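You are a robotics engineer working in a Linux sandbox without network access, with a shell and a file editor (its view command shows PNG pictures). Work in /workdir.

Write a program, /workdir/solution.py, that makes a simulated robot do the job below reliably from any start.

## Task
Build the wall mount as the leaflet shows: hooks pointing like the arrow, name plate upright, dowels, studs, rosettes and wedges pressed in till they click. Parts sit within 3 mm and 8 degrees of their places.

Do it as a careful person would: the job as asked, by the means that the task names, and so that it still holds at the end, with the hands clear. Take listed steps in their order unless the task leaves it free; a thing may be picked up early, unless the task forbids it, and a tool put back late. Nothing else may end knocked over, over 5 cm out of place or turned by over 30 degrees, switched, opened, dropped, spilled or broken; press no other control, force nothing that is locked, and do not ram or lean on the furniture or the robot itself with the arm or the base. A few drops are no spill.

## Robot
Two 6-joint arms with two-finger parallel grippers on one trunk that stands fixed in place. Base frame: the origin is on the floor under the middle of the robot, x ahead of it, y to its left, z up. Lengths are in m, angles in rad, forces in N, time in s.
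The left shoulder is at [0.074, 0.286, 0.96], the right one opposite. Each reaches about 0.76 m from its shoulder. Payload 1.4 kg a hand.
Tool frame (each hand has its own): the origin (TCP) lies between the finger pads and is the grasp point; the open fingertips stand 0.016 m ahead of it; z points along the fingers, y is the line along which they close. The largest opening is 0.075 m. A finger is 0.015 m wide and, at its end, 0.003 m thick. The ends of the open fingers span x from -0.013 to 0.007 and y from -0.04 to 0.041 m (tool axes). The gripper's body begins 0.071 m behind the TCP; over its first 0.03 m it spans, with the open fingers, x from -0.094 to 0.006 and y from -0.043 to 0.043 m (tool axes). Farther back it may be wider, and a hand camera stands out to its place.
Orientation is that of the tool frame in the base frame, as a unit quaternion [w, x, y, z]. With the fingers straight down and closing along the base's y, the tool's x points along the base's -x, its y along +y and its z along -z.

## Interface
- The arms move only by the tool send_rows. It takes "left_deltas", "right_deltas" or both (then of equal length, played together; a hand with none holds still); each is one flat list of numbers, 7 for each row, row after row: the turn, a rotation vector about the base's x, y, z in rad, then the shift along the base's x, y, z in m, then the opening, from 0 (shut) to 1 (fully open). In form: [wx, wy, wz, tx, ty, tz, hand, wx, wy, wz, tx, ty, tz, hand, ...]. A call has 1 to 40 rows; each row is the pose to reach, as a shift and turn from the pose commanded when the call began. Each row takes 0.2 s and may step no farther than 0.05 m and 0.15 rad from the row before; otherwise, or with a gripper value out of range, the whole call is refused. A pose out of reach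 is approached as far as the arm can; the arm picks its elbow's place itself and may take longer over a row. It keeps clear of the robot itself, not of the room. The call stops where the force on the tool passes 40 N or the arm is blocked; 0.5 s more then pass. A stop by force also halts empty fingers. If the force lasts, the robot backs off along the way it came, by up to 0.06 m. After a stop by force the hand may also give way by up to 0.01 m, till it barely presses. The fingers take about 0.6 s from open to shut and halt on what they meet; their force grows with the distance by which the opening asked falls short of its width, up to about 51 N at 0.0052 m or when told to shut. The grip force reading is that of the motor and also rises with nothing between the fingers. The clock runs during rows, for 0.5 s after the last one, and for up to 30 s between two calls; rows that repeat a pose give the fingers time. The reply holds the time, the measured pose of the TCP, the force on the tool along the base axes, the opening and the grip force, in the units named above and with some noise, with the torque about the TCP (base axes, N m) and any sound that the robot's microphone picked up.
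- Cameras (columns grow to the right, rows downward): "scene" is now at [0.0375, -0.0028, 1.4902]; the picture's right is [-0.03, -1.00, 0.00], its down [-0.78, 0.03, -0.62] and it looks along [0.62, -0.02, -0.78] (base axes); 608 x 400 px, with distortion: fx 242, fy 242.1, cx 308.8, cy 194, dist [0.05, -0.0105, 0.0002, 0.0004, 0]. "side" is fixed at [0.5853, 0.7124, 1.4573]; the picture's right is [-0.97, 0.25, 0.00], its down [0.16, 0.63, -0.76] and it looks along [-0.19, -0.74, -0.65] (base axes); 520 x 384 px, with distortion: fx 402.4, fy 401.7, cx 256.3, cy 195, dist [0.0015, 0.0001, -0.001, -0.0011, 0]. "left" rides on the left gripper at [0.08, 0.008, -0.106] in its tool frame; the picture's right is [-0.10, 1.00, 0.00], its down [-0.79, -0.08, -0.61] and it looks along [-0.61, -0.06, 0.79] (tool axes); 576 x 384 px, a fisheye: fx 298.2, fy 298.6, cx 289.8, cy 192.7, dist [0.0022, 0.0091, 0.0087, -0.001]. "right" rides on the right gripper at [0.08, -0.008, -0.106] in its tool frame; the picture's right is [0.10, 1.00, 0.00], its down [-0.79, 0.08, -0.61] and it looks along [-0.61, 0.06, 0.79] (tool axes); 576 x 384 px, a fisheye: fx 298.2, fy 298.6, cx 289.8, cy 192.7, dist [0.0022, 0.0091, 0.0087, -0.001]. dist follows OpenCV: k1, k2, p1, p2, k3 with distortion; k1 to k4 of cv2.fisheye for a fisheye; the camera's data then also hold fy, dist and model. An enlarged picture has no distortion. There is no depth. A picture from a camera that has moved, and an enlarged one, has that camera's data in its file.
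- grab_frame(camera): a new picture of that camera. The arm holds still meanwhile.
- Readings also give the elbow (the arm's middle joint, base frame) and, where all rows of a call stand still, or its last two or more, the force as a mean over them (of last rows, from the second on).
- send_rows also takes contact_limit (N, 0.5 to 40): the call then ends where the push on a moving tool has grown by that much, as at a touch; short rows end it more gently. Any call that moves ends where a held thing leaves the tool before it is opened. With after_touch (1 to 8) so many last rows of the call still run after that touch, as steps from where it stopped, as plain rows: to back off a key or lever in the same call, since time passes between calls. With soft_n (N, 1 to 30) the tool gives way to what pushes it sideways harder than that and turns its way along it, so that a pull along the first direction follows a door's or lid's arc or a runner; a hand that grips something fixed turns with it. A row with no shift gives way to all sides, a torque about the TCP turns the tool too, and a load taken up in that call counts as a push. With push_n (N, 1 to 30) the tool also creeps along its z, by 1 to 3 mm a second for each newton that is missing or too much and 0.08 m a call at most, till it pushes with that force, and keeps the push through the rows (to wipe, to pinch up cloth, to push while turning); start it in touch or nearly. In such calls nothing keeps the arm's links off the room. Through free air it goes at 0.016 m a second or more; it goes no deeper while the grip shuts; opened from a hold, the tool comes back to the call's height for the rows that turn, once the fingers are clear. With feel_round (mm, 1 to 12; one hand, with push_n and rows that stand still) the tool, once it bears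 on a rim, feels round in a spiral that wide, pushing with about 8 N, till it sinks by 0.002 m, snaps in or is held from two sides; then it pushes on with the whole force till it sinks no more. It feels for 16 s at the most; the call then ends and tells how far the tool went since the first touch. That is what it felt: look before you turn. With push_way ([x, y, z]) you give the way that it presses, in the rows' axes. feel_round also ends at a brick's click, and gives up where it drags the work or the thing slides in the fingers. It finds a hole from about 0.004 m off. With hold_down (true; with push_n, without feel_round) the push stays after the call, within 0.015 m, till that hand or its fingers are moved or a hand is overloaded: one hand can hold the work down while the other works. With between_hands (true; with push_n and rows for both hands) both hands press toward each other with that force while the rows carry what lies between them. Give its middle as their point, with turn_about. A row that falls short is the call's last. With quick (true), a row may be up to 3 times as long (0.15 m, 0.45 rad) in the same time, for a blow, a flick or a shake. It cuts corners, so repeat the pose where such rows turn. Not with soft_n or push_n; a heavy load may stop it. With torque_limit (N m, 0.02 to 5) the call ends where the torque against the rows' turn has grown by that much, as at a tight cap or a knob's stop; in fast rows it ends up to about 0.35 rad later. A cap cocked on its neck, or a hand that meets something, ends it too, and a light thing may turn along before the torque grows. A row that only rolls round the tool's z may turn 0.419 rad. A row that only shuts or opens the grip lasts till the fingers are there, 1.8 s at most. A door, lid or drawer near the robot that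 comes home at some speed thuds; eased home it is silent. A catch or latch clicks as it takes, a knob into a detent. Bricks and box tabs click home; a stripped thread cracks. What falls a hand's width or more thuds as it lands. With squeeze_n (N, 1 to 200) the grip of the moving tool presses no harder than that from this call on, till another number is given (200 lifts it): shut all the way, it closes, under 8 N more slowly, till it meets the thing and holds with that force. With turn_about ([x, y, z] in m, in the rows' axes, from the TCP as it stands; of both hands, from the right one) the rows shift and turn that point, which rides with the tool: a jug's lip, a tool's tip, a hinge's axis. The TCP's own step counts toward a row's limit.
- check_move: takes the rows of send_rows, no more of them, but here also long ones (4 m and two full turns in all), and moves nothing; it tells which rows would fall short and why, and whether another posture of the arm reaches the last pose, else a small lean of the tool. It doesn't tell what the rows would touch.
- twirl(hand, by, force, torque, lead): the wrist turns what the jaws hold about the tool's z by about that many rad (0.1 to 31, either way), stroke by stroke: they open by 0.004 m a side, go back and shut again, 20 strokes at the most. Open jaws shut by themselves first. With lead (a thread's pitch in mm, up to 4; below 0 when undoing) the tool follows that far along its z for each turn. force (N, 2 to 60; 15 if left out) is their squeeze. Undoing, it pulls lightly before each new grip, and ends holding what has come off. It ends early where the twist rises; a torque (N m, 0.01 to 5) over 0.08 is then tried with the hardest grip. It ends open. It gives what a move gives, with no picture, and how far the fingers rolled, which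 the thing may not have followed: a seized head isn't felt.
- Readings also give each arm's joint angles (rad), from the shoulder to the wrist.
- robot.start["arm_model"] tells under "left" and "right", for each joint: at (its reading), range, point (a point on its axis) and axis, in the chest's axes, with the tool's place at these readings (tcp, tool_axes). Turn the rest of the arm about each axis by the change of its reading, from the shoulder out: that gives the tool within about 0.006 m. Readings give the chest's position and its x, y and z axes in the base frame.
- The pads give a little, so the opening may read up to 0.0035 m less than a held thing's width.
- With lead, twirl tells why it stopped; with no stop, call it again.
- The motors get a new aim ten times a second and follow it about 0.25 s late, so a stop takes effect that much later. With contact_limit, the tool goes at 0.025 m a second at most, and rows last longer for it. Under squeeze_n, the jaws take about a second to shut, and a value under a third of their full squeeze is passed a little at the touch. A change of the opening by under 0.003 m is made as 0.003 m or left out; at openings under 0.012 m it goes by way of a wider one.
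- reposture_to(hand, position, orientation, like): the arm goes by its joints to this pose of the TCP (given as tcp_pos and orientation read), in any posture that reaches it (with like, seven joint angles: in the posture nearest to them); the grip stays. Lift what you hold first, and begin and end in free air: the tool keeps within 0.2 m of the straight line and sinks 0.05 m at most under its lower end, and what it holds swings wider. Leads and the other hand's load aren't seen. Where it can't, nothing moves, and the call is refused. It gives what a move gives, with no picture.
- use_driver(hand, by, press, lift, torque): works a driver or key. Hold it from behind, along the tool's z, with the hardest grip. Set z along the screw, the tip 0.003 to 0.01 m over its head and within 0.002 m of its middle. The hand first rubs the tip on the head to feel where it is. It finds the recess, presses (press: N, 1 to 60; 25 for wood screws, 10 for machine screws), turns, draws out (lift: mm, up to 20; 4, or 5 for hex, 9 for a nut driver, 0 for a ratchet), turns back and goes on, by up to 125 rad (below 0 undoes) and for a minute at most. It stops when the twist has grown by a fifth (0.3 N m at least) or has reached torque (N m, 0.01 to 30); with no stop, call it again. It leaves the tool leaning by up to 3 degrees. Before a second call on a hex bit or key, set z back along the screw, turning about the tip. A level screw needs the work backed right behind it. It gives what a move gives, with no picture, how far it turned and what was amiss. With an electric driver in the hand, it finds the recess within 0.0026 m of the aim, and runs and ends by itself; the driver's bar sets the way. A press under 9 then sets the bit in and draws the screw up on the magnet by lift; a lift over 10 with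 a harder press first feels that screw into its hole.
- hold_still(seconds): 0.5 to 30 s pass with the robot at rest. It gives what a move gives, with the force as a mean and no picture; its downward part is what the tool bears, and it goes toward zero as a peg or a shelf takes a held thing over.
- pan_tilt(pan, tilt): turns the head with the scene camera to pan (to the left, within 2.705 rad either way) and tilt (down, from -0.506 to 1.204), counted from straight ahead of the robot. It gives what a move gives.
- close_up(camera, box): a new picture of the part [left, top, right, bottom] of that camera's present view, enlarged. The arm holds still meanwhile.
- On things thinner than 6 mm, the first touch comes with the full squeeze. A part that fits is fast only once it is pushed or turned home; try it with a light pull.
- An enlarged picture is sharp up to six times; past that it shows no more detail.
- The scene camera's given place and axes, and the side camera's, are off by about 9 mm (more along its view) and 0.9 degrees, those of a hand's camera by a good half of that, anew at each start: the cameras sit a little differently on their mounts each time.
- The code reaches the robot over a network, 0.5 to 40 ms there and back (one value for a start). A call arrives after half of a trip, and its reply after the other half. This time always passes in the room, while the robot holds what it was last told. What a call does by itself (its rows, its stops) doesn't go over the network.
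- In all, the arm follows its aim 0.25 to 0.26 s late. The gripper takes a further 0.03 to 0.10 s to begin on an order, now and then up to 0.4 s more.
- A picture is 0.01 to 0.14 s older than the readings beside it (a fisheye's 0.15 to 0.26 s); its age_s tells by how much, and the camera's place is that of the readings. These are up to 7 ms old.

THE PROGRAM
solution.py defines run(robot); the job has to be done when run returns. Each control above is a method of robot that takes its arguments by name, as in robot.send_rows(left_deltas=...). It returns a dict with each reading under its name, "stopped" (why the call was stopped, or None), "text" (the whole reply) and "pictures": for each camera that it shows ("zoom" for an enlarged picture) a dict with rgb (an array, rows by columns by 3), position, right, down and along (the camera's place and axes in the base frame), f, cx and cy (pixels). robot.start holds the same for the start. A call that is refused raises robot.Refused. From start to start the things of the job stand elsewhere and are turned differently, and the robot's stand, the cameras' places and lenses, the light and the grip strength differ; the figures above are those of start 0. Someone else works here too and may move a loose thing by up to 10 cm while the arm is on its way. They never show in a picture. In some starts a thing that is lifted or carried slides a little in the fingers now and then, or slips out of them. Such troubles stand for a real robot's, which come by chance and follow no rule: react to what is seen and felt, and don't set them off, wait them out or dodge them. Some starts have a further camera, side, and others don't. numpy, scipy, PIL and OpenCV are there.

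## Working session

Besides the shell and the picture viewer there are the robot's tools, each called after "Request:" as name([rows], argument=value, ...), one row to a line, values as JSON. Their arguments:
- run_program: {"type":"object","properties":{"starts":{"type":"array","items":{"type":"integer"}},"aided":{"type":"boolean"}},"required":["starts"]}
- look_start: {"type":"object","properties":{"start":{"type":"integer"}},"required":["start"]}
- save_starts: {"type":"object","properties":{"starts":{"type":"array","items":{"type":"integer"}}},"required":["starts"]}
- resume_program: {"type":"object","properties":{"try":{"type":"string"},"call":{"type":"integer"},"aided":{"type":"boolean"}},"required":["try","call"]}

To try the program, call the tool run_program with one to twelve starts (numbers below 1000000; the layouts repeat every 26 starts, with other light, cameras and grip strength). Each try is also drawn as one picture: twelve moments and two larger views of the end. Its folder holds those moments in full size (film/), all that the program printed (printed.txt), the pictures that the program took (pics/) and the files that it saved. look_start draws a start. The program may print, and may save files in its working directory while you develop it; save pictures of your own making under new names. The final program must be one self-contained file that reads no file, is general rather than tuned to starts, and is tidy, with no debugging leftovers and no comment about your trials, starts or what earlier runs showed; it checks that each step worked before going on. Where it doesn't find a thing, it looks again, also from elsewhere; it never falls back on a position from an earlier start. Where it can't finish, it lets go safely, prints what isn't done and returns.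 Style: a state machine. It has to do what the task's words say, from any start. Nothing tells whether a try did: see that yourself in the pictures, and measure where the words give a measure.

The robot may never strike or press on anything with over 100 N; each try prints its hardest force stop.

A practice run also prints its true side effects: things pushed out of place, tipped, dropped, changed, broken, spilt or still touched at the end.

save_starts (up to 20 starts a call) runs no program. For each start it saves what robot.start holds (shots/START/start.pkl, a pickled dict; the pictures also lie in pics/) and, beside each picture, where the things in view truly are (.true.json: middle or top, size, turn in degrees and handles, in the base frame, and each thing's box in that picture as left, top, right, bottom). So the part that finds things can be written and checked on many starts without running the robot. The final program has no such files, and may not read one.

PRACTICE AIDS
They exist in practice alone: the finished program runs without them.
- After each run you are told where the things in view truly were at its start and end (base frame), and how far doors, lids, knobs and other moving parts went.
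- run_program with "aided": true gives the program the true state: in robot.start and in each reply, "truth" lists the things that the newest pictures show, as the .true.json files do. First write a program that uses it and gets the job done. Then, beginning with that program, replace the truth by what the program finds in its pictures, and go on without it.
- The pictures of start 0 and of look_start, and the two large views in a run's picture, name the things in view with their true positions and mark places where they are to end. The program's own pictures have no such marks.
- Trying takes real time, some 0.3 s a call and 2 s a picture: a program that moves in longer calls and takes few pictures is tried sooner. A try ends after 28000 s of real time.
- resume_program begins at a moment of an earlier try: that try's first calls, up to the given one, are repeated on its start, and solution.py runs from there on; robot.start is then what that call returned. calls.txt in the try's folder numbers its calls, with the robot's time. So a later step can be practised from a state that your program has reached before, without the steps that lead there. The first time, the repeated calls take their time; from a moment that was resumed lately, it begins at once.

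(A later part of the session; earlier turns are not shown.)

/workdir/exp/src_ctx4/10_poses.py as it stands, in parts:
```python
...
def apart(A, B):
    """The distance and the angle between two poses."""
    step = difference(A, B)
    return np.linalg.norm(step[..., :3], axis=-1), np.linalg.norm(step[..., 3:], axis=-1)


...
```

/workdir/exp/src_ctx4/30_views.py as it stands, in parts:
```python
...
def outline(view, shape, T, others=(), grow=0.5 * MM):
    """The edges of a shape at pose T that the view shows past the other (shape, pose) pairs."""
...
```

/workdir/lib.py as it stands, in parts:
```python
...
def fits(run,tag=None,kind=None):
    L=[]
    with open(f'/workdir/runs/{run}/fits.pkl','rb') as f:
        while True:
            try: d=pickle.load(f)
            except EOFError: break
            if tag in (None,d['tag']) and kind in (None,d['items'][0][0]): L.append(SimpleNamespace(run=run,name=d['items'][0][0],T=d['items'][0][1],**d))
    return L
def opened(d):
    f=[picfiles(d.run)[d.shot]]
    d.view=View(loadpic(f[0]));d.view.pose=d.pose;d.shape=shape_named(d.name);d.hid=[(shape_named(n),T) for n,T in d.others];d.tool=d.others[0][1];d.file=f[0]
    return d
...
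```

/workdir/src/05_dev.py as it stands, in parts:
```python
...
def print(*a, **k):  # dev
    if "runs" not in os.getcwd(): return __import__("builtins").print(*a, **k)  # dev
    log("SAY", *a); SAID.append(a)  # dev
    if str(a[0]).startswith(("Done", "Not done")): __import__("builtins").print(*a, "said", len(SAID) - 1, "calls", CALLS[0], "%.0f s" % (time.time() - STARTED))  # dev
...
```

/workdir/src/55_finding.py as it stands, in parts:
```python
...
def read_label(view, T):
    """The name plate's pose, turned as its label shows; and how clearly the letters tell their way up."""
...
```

```bash
cd /workdir; cat src/30_views.py src/45_gripper.py; cat exp/plan.py exp/planall.sh exp/smoke.py
```

```text
# ---------------------------------------------------------------- pictures

Outline = namedtuple("Outline", "points out contour bright")
LINEAR = (np.arange(256, dtype=np.float32) / 255) ** 2.2


class View:
    """A picture with its lens; self.pose is the camera's pose in whichever frame the caller works in."""

    def __init__(self, picture):
        self.rgb = picture["rgb"]
        self.size = np.array(self.rgb.shape[1::-1])
        self.focal = np.array([picture["f"], picture.get("fy", picture["f"])])
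        self.middle = np.array([picture["cx"], picture["cy"]]) - 0.5
        self.fisheye = picture.get("model") == "fisheye"
        self.bend = np.asarray(picture.get("dist", np.zeros(5)), float)
        axes = np.column_stack([picture[k] for k in ("right", "down", "along")])
        self.told = pose(picture["position"], Rotation.from_matrix(axes).as_matrix())
        self.pose = self.told.copy()
        self.blurs = {}
        self.faint = 0.15
        self.shot, self.picture = CALLS[0], {k: v for k, v in picture.items() if k != "rgb"}  # dev

    @property
    def eye(self):
        return self.pose[:3, 3]

    def project(self, points, camera=None):
        camera = self.pose if camera is None else camera
        v = (np.asarray(points) - camera[:3, 3]) @ camera[:3, :3]
        k = self.bend
        if self.fisheye:
            off = np.maximum(np.hypot(v[..., 0], v[..., 1]), 1e-12)
            angle = np.minimum(np.arctan2(off, v[..., 2]), 1.5)
            s = angle * angle
            flat = v[..., :2] * (angle * (1 + s * (k[0] + s * (k[1] + s * (k[2] + s * k[3])))) / off)[..., None]
        else:
            flat = v[..., :2] / np.maximum(v[..., 2:], 1e-4)
            if k.any():
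                s = np.minimum((flat * flat).sum(-1, keepdims=True), 3)
                flat = flat * (1 + s * (k[0] + s * k[1]))
        return flat * self.focal + self.middle

    def scale_at(self, point):
        """Pixels to the metre at a point's distance."""
        ray = point - self.eye
        return self.focal[0] / (np.linalg.norm(ray) if self.fisheye else ray @ self.pose[:3, 2])

    def holds(self, pixels, border=3):
        return ((pixels > border) & (pixels < self.size - 1 - border)).all(-1)

    def light(self):
        """The picture in linear light, brightened if it is dark."""
        light = LINEAR[self.rgb]
        return light / np.float32(np.clip(np.percentile(light[::5, ::5], 97) / 0.7, 0.25, 1))

    def blurred(self, sigma):
        if sigma not in self.blurs:
            self.blurs[sigma] = cv2.GaussianBlur(self.light, (0, 0), sigma)
        return self.blurs[sigma]


def sample(image, pixels):
    """The image at the given pixel places, interpolated."""
    flat = np.asarray(pixels, np.float32).reshape(-1, 2)
    padded = np.vstack([flat, np.zeros((-len(flat) % 256 + 256, 2), np.float32)]).reshape(-1, 256, 2)
    values = cv2.remap(image, padded, None, cv2.INTER_LINEAR, borderMode=cv2.BORDER_REPLICATE)
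    return values.reshape((-1,) + image.shape[2:])[:len(flat)].reshape(np.shape(pixels)[:-1] + image.shape[2:])


def painted(view, shape, T, canvas=None, value=1):
    """A picture that holds the value wherever the shape covers the view."""
    canvas = np.zeros(view.rgb.shape[:2], np.uint8) if canvas is None else canvas
    for solid in shape.solids:
        pixels = np.clip(view.project(apply(T, solid.corners)), -5000, 5000)
        cv2.fillConvexPoly(canvas, cv2.convexHull((pixels * 8).round().astype(np.int32)), value, shift=3)
    return canvas


def mosaic(views, xs, ys, grain=0.6 * MM):
    """Joins views that share one eye into a view straight down, over these ranges of the plane z = 0."""
    eye = views[0].eye
    x, y = np.meshgrid(np.arange(xs[1], xs[0], -grain), np.arange(ys[1], ys[0], -grain), indexing="ij")
    spots = np.stack([x, y, np.zeros_like(x)], -1)[::8, ::8]
    rgb, depth = np.zeros((len(spots) * 8 - 8, spots.shape[1] * 8 - 8, 3), np.uint8), 0
    grid = np.stack(np.meshgrid(np.arange(rgb.shape[1]), np.arange(rgb.shape[0])), -1).astype(np.float32) / 8
    for view in views:
        pixels = cv2.remap(view.project(spots).astype(np.float32), grid, None, cv2.INTER_LINEAR)
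        inside = np.minimum(pixels, view.size - 1 - pixels).min(-1) * view.focal[0] ** 3
        piece = cv2.remap(view.rgb, pixels, None, cv2.INTER_CUBIC)
        shared = (np.minimum(inside, depth) > 0)[::6, ::6]
        shared &= piece[::6, ::6, 1] > 10
        gain = np.median(rgb[::6, ::6][shared] / (piece[::6, ::6][shared] + 0.5), axis=0) if shared.any() else 1
        rgb[inside > depth] = np.minimum(piece[inside > depth] * gain, 255)
        depth = np.maximum(depth, inside)
    return View({"rgb": rgb, "f": eye[2] / grain, "cx": (ys[1] - eye[1]) / grain + 0.5,
                 "cy": (xs[1] - eye[0]) / grain + 0.5, "position": eye, "right": -EY, "down": -EX, "along": -EZ})


def outline(view, shape, T, others=(), grow=0.5 * MM):
    """The edges of a shape at pose T that the view shows past the other (shape, pose) pairs."""
    seen = shape.seen_from(apply(inverse(T), view.eye))
    points, out = apply(T, seen[:, :3]), seen[:, 3:6] @ T[:3, :3].T
    keep = view.holds(view.project(points))
    for other, place in others:
        back = inverse(place)
        keep[keep] = ~other.hides(apply(back, view.eye), apply(back, points[keep]), grow)
    return Outline(points[keep], out[keep], seen[keep, 6] > 0, seen[keep, 7])


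class EdgeMatch:
    """For each point of an outline, the steps in the picture that lie across it within some pixels."""

    def __init__(self, view, line, reach):
        self.view, self.line, self.reach = view, line, reach
        self.pixels = view.project(line.points)
        rays = unit(line.points - view.eye)
        along = unit(view.project(line.points + np.cross(rays, line.out) * 1e-4) - self.pixels)
        across = np.c_[-along[:, 1], along[:, 0]]
        outward = view.project(line.points + line.out * 1e-4) - self.pixels
        self.across = across * np.where((across * outward).sum(1) < 0, -1, 1)[:, None]
        stride = max(1, round(reach / 8))
        count = int(np.ceil(reach / stride)) + 2
        offsets = np.arange(-count, count + 1) * stride
        places = (self.pixels[:, None, None] + self.across[:, None, None] * offsets[:, None, None]
                  + along[:, None, None] * np.array([-1.0, 0, 1])[:, None] * stride)
        colours = sample(view.blurred(0.6 * stride), places).mean(2)
        slope = colours[:, 2:] - colours[:, :-2]
        size = np.linalg.norm(slope, axis=2)
        before, here, after = size[:, :-2], size[:, 1:-1], size[:, 2:]
        peak = (here > before) & (here >= after)
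        peak &= line.bright[:, None] * slope[:, 1:-1, :2].sum(2) <= 0
        self.places = offsets[2:-2] + stride * np.where(
            peak, 0.5 * (before - after) / np.minimum(before - 2 * here + after, -1e-6), 0)
        contrast = here / (np.linalg.norm(colours[:, 2:-2], axis=2) + 0.02)
        self.strength = np.where(peak, contrast ** 2 / (contrast ** 2 + view.faint ** 2), 0)

    def offsets(self, pixels):
        return ((pixels - self.pixels) * self.across).sum(1)

    def nearest(self, offsets, spread):
        """The best step for each point that now lies at these offsets, and how much it counts."""
        weight = self.strength / (1 + ((self.places - offsets[:, None]) / (spread * self.reach)) ** 2) ** 2
        rows, best = np.arange(len(weight)), weight.argmax(1)
        return self.places[rows, best], weight[rows, best]


def fit_edges(matches, locate, prior, spreads, start=None):
    """Finds the parameters for which locate(match, parameters) puts the outlines on their steps.

    prior holds the parameters' standard deviations; spreads are the tolerances of the rounds, as shares of
    the reach. Returns the parameters, their information and each point's support.
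    """
    x = np.zeros(len(prior)) if start is None else start.copy()
    base = [m.offsets(locate(m, x)) for m in matches]
    slopes = np.vstack([np.column_stack([(m.offsets(locate(m, x + step)) - b) / step.sum()
                                         for step in np.diag(prior * 0.01)]) for m, b in zip(matches, base)])
    reaches = np.concatenate([np.full(len(m.pixels), m.reach) for m in matches])
    for spread in spreads:
        offsets = [m.offsets(locate(m, x)) for m in matches]
        aims, weights = map(np.concatenate, zip(*[m.nearest(o, spread) for m, o in zip(matches, offsets)]))
        trust = weights / (spread * reaches) ** 2
        information = slopes.T @ (slopes * trust[:, None])
        pull = slopes.T @ (trust * (aims - np.concatenate(offsets)))
        x = x + np.linalg.solve(information + np.diag(prior ** -2.0), pull - x / prior ** 2)
    return x, information, weights


def locate_camera(views, shape, others=(), reaches=(8, 3), shift=0.02, turn=0.1):
    """Corrects the common pose of some views by a shape that stands at the origin."""
    start = views[0].pose
    prior = np.repeat([shift, turn], 3)
    x = np.zeros(6)
    for reach in reaches:
        lines = [outline(view, shape, np.eye(4), others, 1.5 * MM) for view in views]
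        if min(len(line.points) for line in lines) < 8:
            return np.zeros((6, 6)), np.zeros(1)
        matches = [EdgeMatch(view, line, reach) for view, line in zip(views, lines)]
        x, information, weights = fit_edges(
            matches, lambda m, step: m.view.project(m.line.points, nudged(start, step)), prior,
            np.geomspace(0.8, max(0.9 / reach, 0.25), 6), x)
        for view in views:
            view.pose = nudged(start, x)
    return information, weights


def fit_pose(views, shape, T, freedom, others=(), reaches=(4 * MM, 1.5 * MM)):
    """Moves a shape onto its edges in the views. The rows of freedom are the shifts and turns that it is likely to need.

    Returns the pose and the edges' support.
    """
    x, weights = np.zeros(len(freedom)), np.zeros(1)
    pivot = apply(T, shape.middle)
    for reach in reaches:
        now = nudged(T, x @ freedom, pivot)
        pixels = [max(2.0, reach * view.scale_at(pivot)) for view in views]
        lines = [outline(view, shape, now, others) for view in views]
        matches = [EdgeMatch(view, line, p) for view, line, p in zip(views, lines, pixels) if len(line.points) >= 8]
        if not matches:
            return T, np.zeros(1)
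        back = inverse(now)
        x, _, weights = fit_edges(
            matches, lambda m, step: m.view.project(apply(nudged(T, step @ freedom, pivot) @ back, m.line.points)),
            np.ones(len(x)), np.geomspace(0.8, 0.35, 5), x)
    return nudged(T, x @ freedom, pivot), weights


def search(score, spread, rounds=8, count=150):
    """The parameters with the best score, by drawing samples and narrowing in on the best of them."""
    random = np.random.default_rng(0)
    mean, covariance = np.zeros(len(spread)), np.diag(spread ** 2)
    for _ in range(rounds):
        tries = random.multivariate_normal(mean, covariance, count, method="cholesky")
        scores = np.array([score(x) - 0.01 * ((x / spread) ** 2).sum() for x in tries])
        best = tries[np.argsort(-scores)[:count // 8]]
        mean, covariance = best.mean(0), 0.7 * np.cov(best.T) + 0.15 * covariance
    return mean, score(mean)
# ---------------------------------------------------------------- the gripper, in the tool frame

# Cuts through a finger: z, its far edge's x, and its thickness. The edge on the camera's side is straight.
FINGER = np.array([(16, -5, 3), (-12.6, -31, 7.3), (-38, -56, 18), (-48, -73, 22), (-54, -95, 25),
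                   (-72, -95, 28)]) * MM
FINGER_EDGE = 7 * MM
TIP = 16 * MM
CAMERA = np.array([0.08, 0, -0.106, 1])
WRIST = np.array([-0.044, 0, -0.1663, 1])


@functools.lru_cache(maxsize=None)
def gripper_shape(gap_mm):
    """The fingers and the body, as far as the hand's own camera sees them."""
    shape = Shape(1)
    for side in (-1, 1):
        for cuts in zip(FINGER, FINGER[1:]):
            shape.solids.append(Solid([(x, side * (gap_mm * MM / 2 + y), z) for z, far, thick in cuts
                                       for x in (far, FINGER_EDGE) for y in (0, thick)]))
    shape.solids.append(Solid(box_corners((-0.094, 0.008), (-0.046, 0.046), (-0.101, -0.06))))
    return shape


def finger_outline(view, gap):
    """The fingers' contours against the room, for a view whose pose is given in the tool frame."""
    strokes = [((7, 3.2, 11), (7, 7.3, -12.6), 16, EY), ((7, 7.3, -12.6), (7, 18.8, -40), 20, EY),
               ((6, 0.8, 16), (6, 2.2, 16), 8, EZ)]
    if gap > 0.05:
        strokes.append(((-14.8, 0, 5), (-37.9, 0, -30), 12, -EY))
    points, outs = [], []
    for mirror, (a, b, count, away) in itertools.product(((1, 1, 1), (1, -1, 1)), strokes):
        a, b = ((np.array(end) * MM + EY * gap / 2) * mirror for end in (a, b))
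        points.append(a + (np.arange(count)[:, None] + 0.5) / count * (b - a))
        out = unit(np.cross(b - a, points[-1] - view.eye))
        outs.append(out * np.sign(out @ (away * mirror))[:, None])
    points, outs = np.vstack(points), np.vstack(outs)
    keep = view.holds(view.project(points))
    return Outline(points[keep], outs[keep], np.ones(keep.sum(), bool), -np.ones(keep.sum()))


def find_mount(views, gaps):
    """The camera's true pose in the tool frame, from the empty fingers in its pictures; and the fit's support."""
    told = views[0].pose
    line, light = finger_outline(views[0], gaps[0]), np.log(views[0].blurred(1.5).sum(2) + 0.01)

    def contrast(step):
        outside, inside = (sample(light, views[0].project(line.points + line.out * by, nudged(told, step)))
                           for by in (2 * MM, -2 * MM))
        return np.tanh(outside - inside).mean()

    prior = np.repeat([6 * MM, 0.3 * DEG], 3)
    x, _ = search(contrast, prior)
    for reach in (6, 3, 2):
        for view in views:
            view.pose = nudged(told, x)
        matches = [EdgeMatch(v, finger_outline(v, gap), reach * v.focal[0] / 400) for v, gap in zip(views, gaps)]
        x, _, weights = fit_edges(matches, lambda m, step: m.view.project(m.line.points, nudged(told, step)),
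                                  prior, np.geomspace(1.0, 0.4, 6), x)
    return nudged(told, x), weights.mean()


@functools.lru_cache(maxsize=None)
def finger_points(gap_mm, shut_mm):
    """Points on the fingers' lower parts at this gap, and on their tips when shut to the other one."""
    points = []
    for k, z in enumerate(np.r_[16:-12:-2.5, -12:-39:-3.25] * MM):
        far, thick = (np.interp(-z, -FINGER[:, 0], FINGER[:, column]) for column in (1, 2))
        across = np.linspace(far, FINGER_EDGE, 2 if k % 2 else int((FINGER_EDGE - far) / (6 * MM if k else 3 * MM)) + 2)
        inside = [0] + [(shut_mm - gap_mm) * MM / 2] * (k < 5) + [thick / 2] * (k > 8)
        points += [box_corners(across, [thick], [z]), box_corners(across if k == 0 else across[[0, -1]], inside, [z])]
    points = np.vstack(points) + EY * gap_mm * MM / 2
    return np.vstack([points, points * (1, -1, 1)]).astype(np.float32)


@functools.lru_cache(maxsize=None)
def body_points(gap_mm):
    """Points on the rest of the hand: the fingers' roots, the housing, the camera on its stalk, and the wrist."""
    half = gap_mm * MM / 2
    roots = [(x, side * (half + thick), z) for z, far, thick in FINGER[2:] for x in (far, FINGER_EDGE) for side in (-1, 1)]
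    camera = [(x, y, z) for x, z in ((0.067, -0.112), (0.088, -0.096), (0.104, -0.117), (0.083, -0.133))
              for y in (-0.023, 0.023)]
    pieces = ((np.vstack([roots, box_corners((-0.096, 0.009), (-0.047, 0.047), (-0.1, -0.06))]), 13),
              (box_corners((0.0, 0.08), (-0.012, 0.012), (-0.116, -0.096)), 14), (camera, 12),
              (drum(-0.044, 0, 0.034, (-0.2, -0.1)), 22))
    return np.vstack([Solid(corners).skin(spacing * MM) for corners, spacing in pieces]).astype(np.float32)


def hand_points(gap):
    return np.vstack([finger_points(round(gap / MM), round(gap / MM))[::3], body_points(round(gap / MM))])


def wrist_points(tools):
    """Points under the wrist's motor, which stands out forward however the hand is rolled."""
    along = tools[..., :3, 2]
    middle = tools[..., :3, :] @ WRIST + 0.06 * unit(EX - along[..., :1] * along)
    return middle[..., None, :] + np.vstack([drum(0, 0, 0.05, [-0.015]), drum(0, 0, 0.025, [-0.042])[::2]])


GRIPPER_CORNERS = Solid(np.vstack([finger_points(20, 20), body_points(20)])).corners
from lib import *
import os
M=mosaics();K={k.name:k for k in KINDS}
if not os.environ.get('V'): log.__globals__['LOG'][0]=open('/dev/null','w')
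t0=time.time();print({k.name:len(grips_of(k).poses) for k in KINDS},len(finger_points(20,12)),len(body_points(20)),len(GRIPPER_CORNERS),time.time()-t0)
def desc(T): 
    z=T[:3,2];return '%+.0f/%.0f'%(np.arccos(-z[2])/DEG*np.sign(-T[2,0]+1e-9),np.arctan2(-T[0,1],T[1,1])/DEG)
for s in map(int,sys.argv[1:]):
    t0=time.time();parts=[Part(K[n],T) for n,T in pickle.load(open(f'v/det{s}.pkl','rb'))];arms=[Arm(h) for h in HANDS]
    for a in arms: a.base=inverse(flat_pose(*M[s]['c']))
    fixed=BARE_TRAY.plus([(LEAFLET,find_leaflet(M[s]['wide']))]);fixed.fill(apply(a.base,box_corners((-.2,.172),(-.44,.44),[0])),.125);fixed.fill(box_corners((-1,1),(-1,-.66),[0]),1)
    out=[]
    for stage in STAGES:
        for it in range(20):
            places=[p for p in stage if not any(q.place is p for q in parts)]
            if not places: break
            loose=[p for p in parts if p.kind is stage[0].kind and p.place is None];best=None
            for most in(1,4):
                P=[]
                for p in loose:
                    r=plan_transfer(p,places,arms,Surroundings(fixed.plus(shapes_of([q for q in parts if q is not p]))),most)
                    if r: P.append(r)
                    if r and r.cost<(2.1 if most==1 else 3.6): break
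                best=min(P,key=lambda r:r.cost,default=None)
                if best and best.cost<3.6: break
            if best is None:
                for p in loose:
                    st=Stop(p.kind,grips_of(p.kind),p.pose,arms);a=np.isfinite(st.costs).sum(1);d0=[desc(T) for T in st.tools[::len(st.tools)//8+1]];st.check(Surroundings(fixed.plus(shapes_of([q for q in parts if q is not p]))))
                    print('  ',p.kind.name,(p.middle/MM).round(),p.pose[:3,2].round(2),round(yaw_of(p.pose)/DEG),a,np.isfinite(st.costs).sum(1),d0,[desc(T) for T in st.tools[::len(st.tools)//8+1]])
                out.append('%s:FAIL'%stage[0].kind.name);loose[0].pose=places[0].pose;loose[0].place=places[0];continue
            pl=best.target.place
            out.append('%s%s%s %.1f %s>%s%s'%(best.part.kind.name[0],best.arm.hand[0].upper(),'' if pl else '*',best.cost,desc(best.source.tool),desc(best.target.tool),''.join('!' if q.play<3*MM else '' for q in(best.source,best.target))+('^%.0f'%((best.target.pose[2,3]-pl.pose[2,3])/MM) if pl and pl.kind in(WEDGE,ROSETTE) else '')))
            best.part.pose=pl.pose if pl else best.target.pose;best.part.place=pl
            if pl and pl.clicks and best.target.pose[2,3]>pl.pose[2,3]+1e-4:
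                r=plan_press(best.part,arms,Surroundings(fixed.plus(shapes_of([q for q in parts if q is not best.part]))))
                out[-1]+=' press '+(r[0].hand[0]+desc(r[2])+str(r[2][:3,2].round(2)) if r else 'NONE')
    print(s,M[s]['c'][:2].round(2),'%.0fs'%(time.time()-t0),len(out),' | '.join(out),flush=True)
cd /workdir; (./py exp/plan.py 0 1 2 3 4 5 6 7 8 9 > /tmp/a.txt & ./py exp/plan.py 10 11 12 13 14 15 16 17 18 19 > /tmp/b.txt; wait); python3 - <<'F'
import re
for l in open('/tmp/a.txt').read().split('\n')+open('/tmp/b.txt').read().split('\n'):
    if not l or l[0]=='{': continue
    m=re.match(r'(.*?s \d+) (.*)',l)
    if l[0]==' ': print(l);continue
    it=m[2].split(' | ')
    print(m[1],' | '.join(x for x in it if x[0]!='w' and('FAIL' in x or float(x.split()[1])>(4.0 if '*' in x else 2.9) or '!' in x)))
F
# replays the first calls of an earlier run, to catch plain mistakes
from lib import *
import lib,os
RUN=sys.argv[1];files=list(picfiles(RUN).values());S=pickle.load(open(glob.glob('/workdir/shots/*/start.pkl')[0],'rb'))
class R:
    Refused=type('Refused',(Exception,),{});start=S;n=0
    def __init__(s): s.T={h:pose(S[h+'_tcp_pos'],Rotation.from_quat(np.roll(S[h+'_orientation'],-1)).as_matrix()) for h in HANDS};s.g={h:.075 for h in HANDS}
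    def reply(s):
        d=dict(text='',stopped=None,clock=0)
        for h in HANDS: d.update({h+'_tcp_pos':s.T[h][:3,3],h+'_orientation':np.roll(Rotation.from_matrix(s.T[h][:3,:3]).as_quat(),1),h+'_finger_gap':s.g[h],h+'_wrist_force':[0,0,0],h+'_grip_force':0})
        return d
    def send_rows(s,**k):
        for h in HANDS:
            if h+'_deltas' in k: r=k[h+'_deltas'][-7:];s.T[h]=nudged(s.T[h],np.r_[r[3:6],r[:3]]);s.g[h]=max(r[6]*.075,.0105)
        return s.reply()
    def pan_tilt(s,**k): return s.reply()
    def pic(s,name):
        p=loadpic(files[s.n]);s.n+=1
        if s.n>int(sys.argv[2]): raise SystemExit
        return dict(text='',pictures={name:p})
    def grab_frame(s,camera): return s.pic(camera)
    def close_up(s,camera,box): return s.pic('zoom')
run(R())
```

```bash
cd /workdir; cat lib.py | head -80; cat > exp/sh1.py <<'F'
from lib import *
import collections
S=collections.defaultdict(list)
for run in ['014_start45','014_start41','014_start37','014_start7','014_start14']:
    for tag in ('held','refit'):
        for d in fits(run,tag):
            S[tag,d['items'][0][0]].append(d)
print({k:len(v) for k,v in S.items()})
F
./py exp/sh1.py
```

```text
import glob as _g
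for _f in sorted(_g.glob('/workdir/src/*.py')): exec(compile(open(_f).read(),_f,'exec'))
import pickle,json,glob,time,sys
np.set_printoptions(precision=4,suppress=True,linewidth=200)
def loadpic(f):
    p=json.load(open(f[:-4]+'.json')); p={k:(np.array(v) if isinstance(v,list) else v) for k,v in p.items()}
    p['rgb']=cv2.imread(f)[:,:,::-1].copy(); return p
def overlay(view,items,scale=2,others=(),gamma=0.8):
    im=cv2.resize((255*(view.rgb/255.)**gamma).astype('u1'),None,fx=scale,fy=scale,interpolation=cv2.INTER_CUBIC)
    for k,(s,T) in enumerate(items):
        o=outline(view,s,T,[x for j,x in enumerate(items) if j!=k]+list(others))
        for u in view.project(o.points):
            cv2.circle(im,(int((u[0]+.5)*scale*16-8),int((u[1]+.5)*scale*16-8)),12,(255,0,0) if k==0 else (0,255,0),-1,cv2.LINE_AA,4)
    return im
def show(ims,out='v/a.png',cols=2):
    h=max(i.shape[0] for i in ims);w=max(i.shape[1] for i in ims);M=np.zeros((h*((len(ims)+cols-1)//cols),w*cols,3),'u1')
    for k,i in enumerate(ims): M[(k//cols)*h:(k//cols)*h+i.shape[0],(k%cols)*w:(k%cols)*w+i.shape[1]]=i if i.ndim==3 else i[...,None]
    cv2.imwrite('/workdir/'+out,M[:,:,::-1])
def kept(run):
    L=pickle.load(open(f'/workdir/runs/{run}/keep.pkl','rb'))
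    for k in L:
        v=View.__new__(View);v.__dict__.update(k['state']);v.blurs={};k['view']=v
    return L
def asview(d):
    v=View.__new__(View);v.__dict__.update(d);v.blurs={};v.faint=.15;return v
def mosaics():
    return {s:{**d,'m':asview(d['m']),'wide':asview(d['wide'])} for s,d in pickle.load(open('/workdir/v/mos.pkl','rb')).items()}
def shape_named(n):
    return gripper_shape(n) if isinstance(n,int) else TRAY if n=='tray' else LEAFLET if n=='leaflet' else next(k for k in KINDS if k.name==n).shape
def fits(run,tag=None,kind=None):
    L=[]
    with open(f'/workdir/runs/{run}/fits.pkl','rb') as f:
        while True:
            try: d=pickle.load(f)
            except EOFError: break
            if tag in (None,d['tag']) and kind in (None,d['items'][0][0]): L.append(SimpleNamespace(run=run,name=d['items'][0][0],T=d['items'][0][1],**d))
    return L
def opened(d):
    f=[picfiles(d.run)[d.shot]]
    d.view=View(loadpic(f[0]));d.view.pose=d.pose;d.shape=shape_named(d.name);d.hid=[(shape_named(n),T) for n,T in d.others];d.tool=d.others[0][1];d.file=f[0]
    return d
@functools.lru_cache(None)
def picfiles(run):
    calls=[int(l.split()[0][1:]) for l in open(f'/workdir/runs/{run}/log.txt') if l.startswith('  #') and l.split()[1] in ('grab_frame','close_up')]
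    fs=sorted((f for f in glob.glob(f'/workdir/runs/{run}/pics/*.png') if '/000_' not in f),key=lambda f:int(f.split('/')[-1].split('_')[0]))
    assert len(fs)==len(calls),(len(fs),len(calls))
    return dict(zip(calls,fs))Traceback (most recent call last):
  File "/workdir/exp/sh1.py", line 7, in <module>
    S[tag,d['items'][0][0]].append(d)
          ~^^^^^^^^^
TypeError: 'types.SimpleNamespace' object is not subscriptable
```

```bash
cd /workdir; cat > exp/sh1.py <<'F'
from lib import *
import collections
S=collections.defaultdict(list)
for run in ['014_start45','014_start41','014_start37','014_start7','014_start14']:
    for tag in ('held','refit'):
        for d in fits(run,tag):
            opened(d);n=lambda o:len(outline(d.view,d.shape,d.T,o).points)
            S[tag,d.name].append((n(d.hid)/max(n([]),1),n(d.hid)/max(n(d.hid[:2]),1)))
            if tag=='refit' and d.name=='plate': print(run,d.call,[round(float(v),2) for v in (read_label(d.view,d.T)[1],apart(read_label(d.view,d.T)[0],d.T)[1])],end=' ')
            d.view=None
print()
for k,v in S.items():
    v=np.array(v);print(k,len(v),np.percentile(v[:,0],[0,10,25,50,90]).round(2),np.percentile(v[:,1],[0,10,25,50,90]).round(2))
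F
./py exp/sh1.py
```

```text
014_start45 253 [0.18, 0.0] 014_start45 256 [0.15, 0.0] 014_start45 278 [0.13, 0.0] 014_start45 868 [0.19, 0.0] 014_start45 879 [0.19, 0.0] 014_start41 249 [0.16, 0.0] 014_start41 252 [0.07, 0.0] 014_start41 278 [0.11, 0.0] 014_start41 834 [0.19, 0.0] 014_start41 845 [0.19, 0.0] 014_start37 255 [0.19, 0.0] 014_start37 258 [0.13, 0.0] 014_start37 283 [0.11, 0.0] 014_start37 772 [0.14, 0.0] 014_start37 783 [0.18, 0.0] 014_start7 245 [0.14, 0.0] 014_start7 248 [0.03, 0.0] 014_start7 270 [0.13, 0.0] 014_start7 659 [0.16, 0.0] 014_start7 667 [0.18, 0.0] 
('held', 'dowel') 111 [0.16 0.25 0.31 0.5  0.64] [0.77 1.   1.   1.   1.  ]
('held', 'batten') 62 [0.67 0.76 0.79 0.84 0.93] [0.9  0.91 0.95 1.   1.  ]
('held', 'plate') 23 [0.77 0.81 0.84 0.88 0.89] [0.98 1.   1.   1.   1.  ]
('held', 'stud') 57 [0.42 0.47 0.52 0.64 0.72] [0.8  0.95 1.   1.   1.  ]
('held', 'rosette') 89 [0.31 0.61 0.62 0.66 0.88] [1. 1. 1. 1. 1.]
('held', 'hook') 101 [0.28 0.31 0.49 0.55 0.82] [0.5  0.58 0.82 1.   1.  ]
('held', 'wedge') 102 [0.   0.21 0.33 0.39 0.75] [0.   0.36 0.62 1.   1.  ]
('refit', 'dowel') 71 [0.   0.46 0.65 0.91 1.  ] [0.   0.68 1.   1.   1.  ]
('refit', 'batten') 38 [0.59 0.65 0.87 0.95 1.  ] [0.59 0.66 0.91 1.   1.  ]
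('refit', 'plate') 20 [0.67 0.68 0.69 0.92 0.97] [0.86 0.86 0.88 1.   1.  ]
('refit', 'stud') 36 [0.53 0.77 0.81 0.91 1.  ] [0.72 0.97 1.   1.   1.  ]
('refit', 'rosette') 39 [0.62 0.64 0.7  1.   1.  ] [1. 1. 1. 1. 1.]
('refit', 'hook') 53 [0.63 0.72 0.74 0.88 1.  ] [0.66 0.73 0.8  1.   1.  ]
('refit', 'wedge') 57 [0.52 0.62 0.67 0.67 0.83] [0.59 0.76 1.   1.   1.  ]
```

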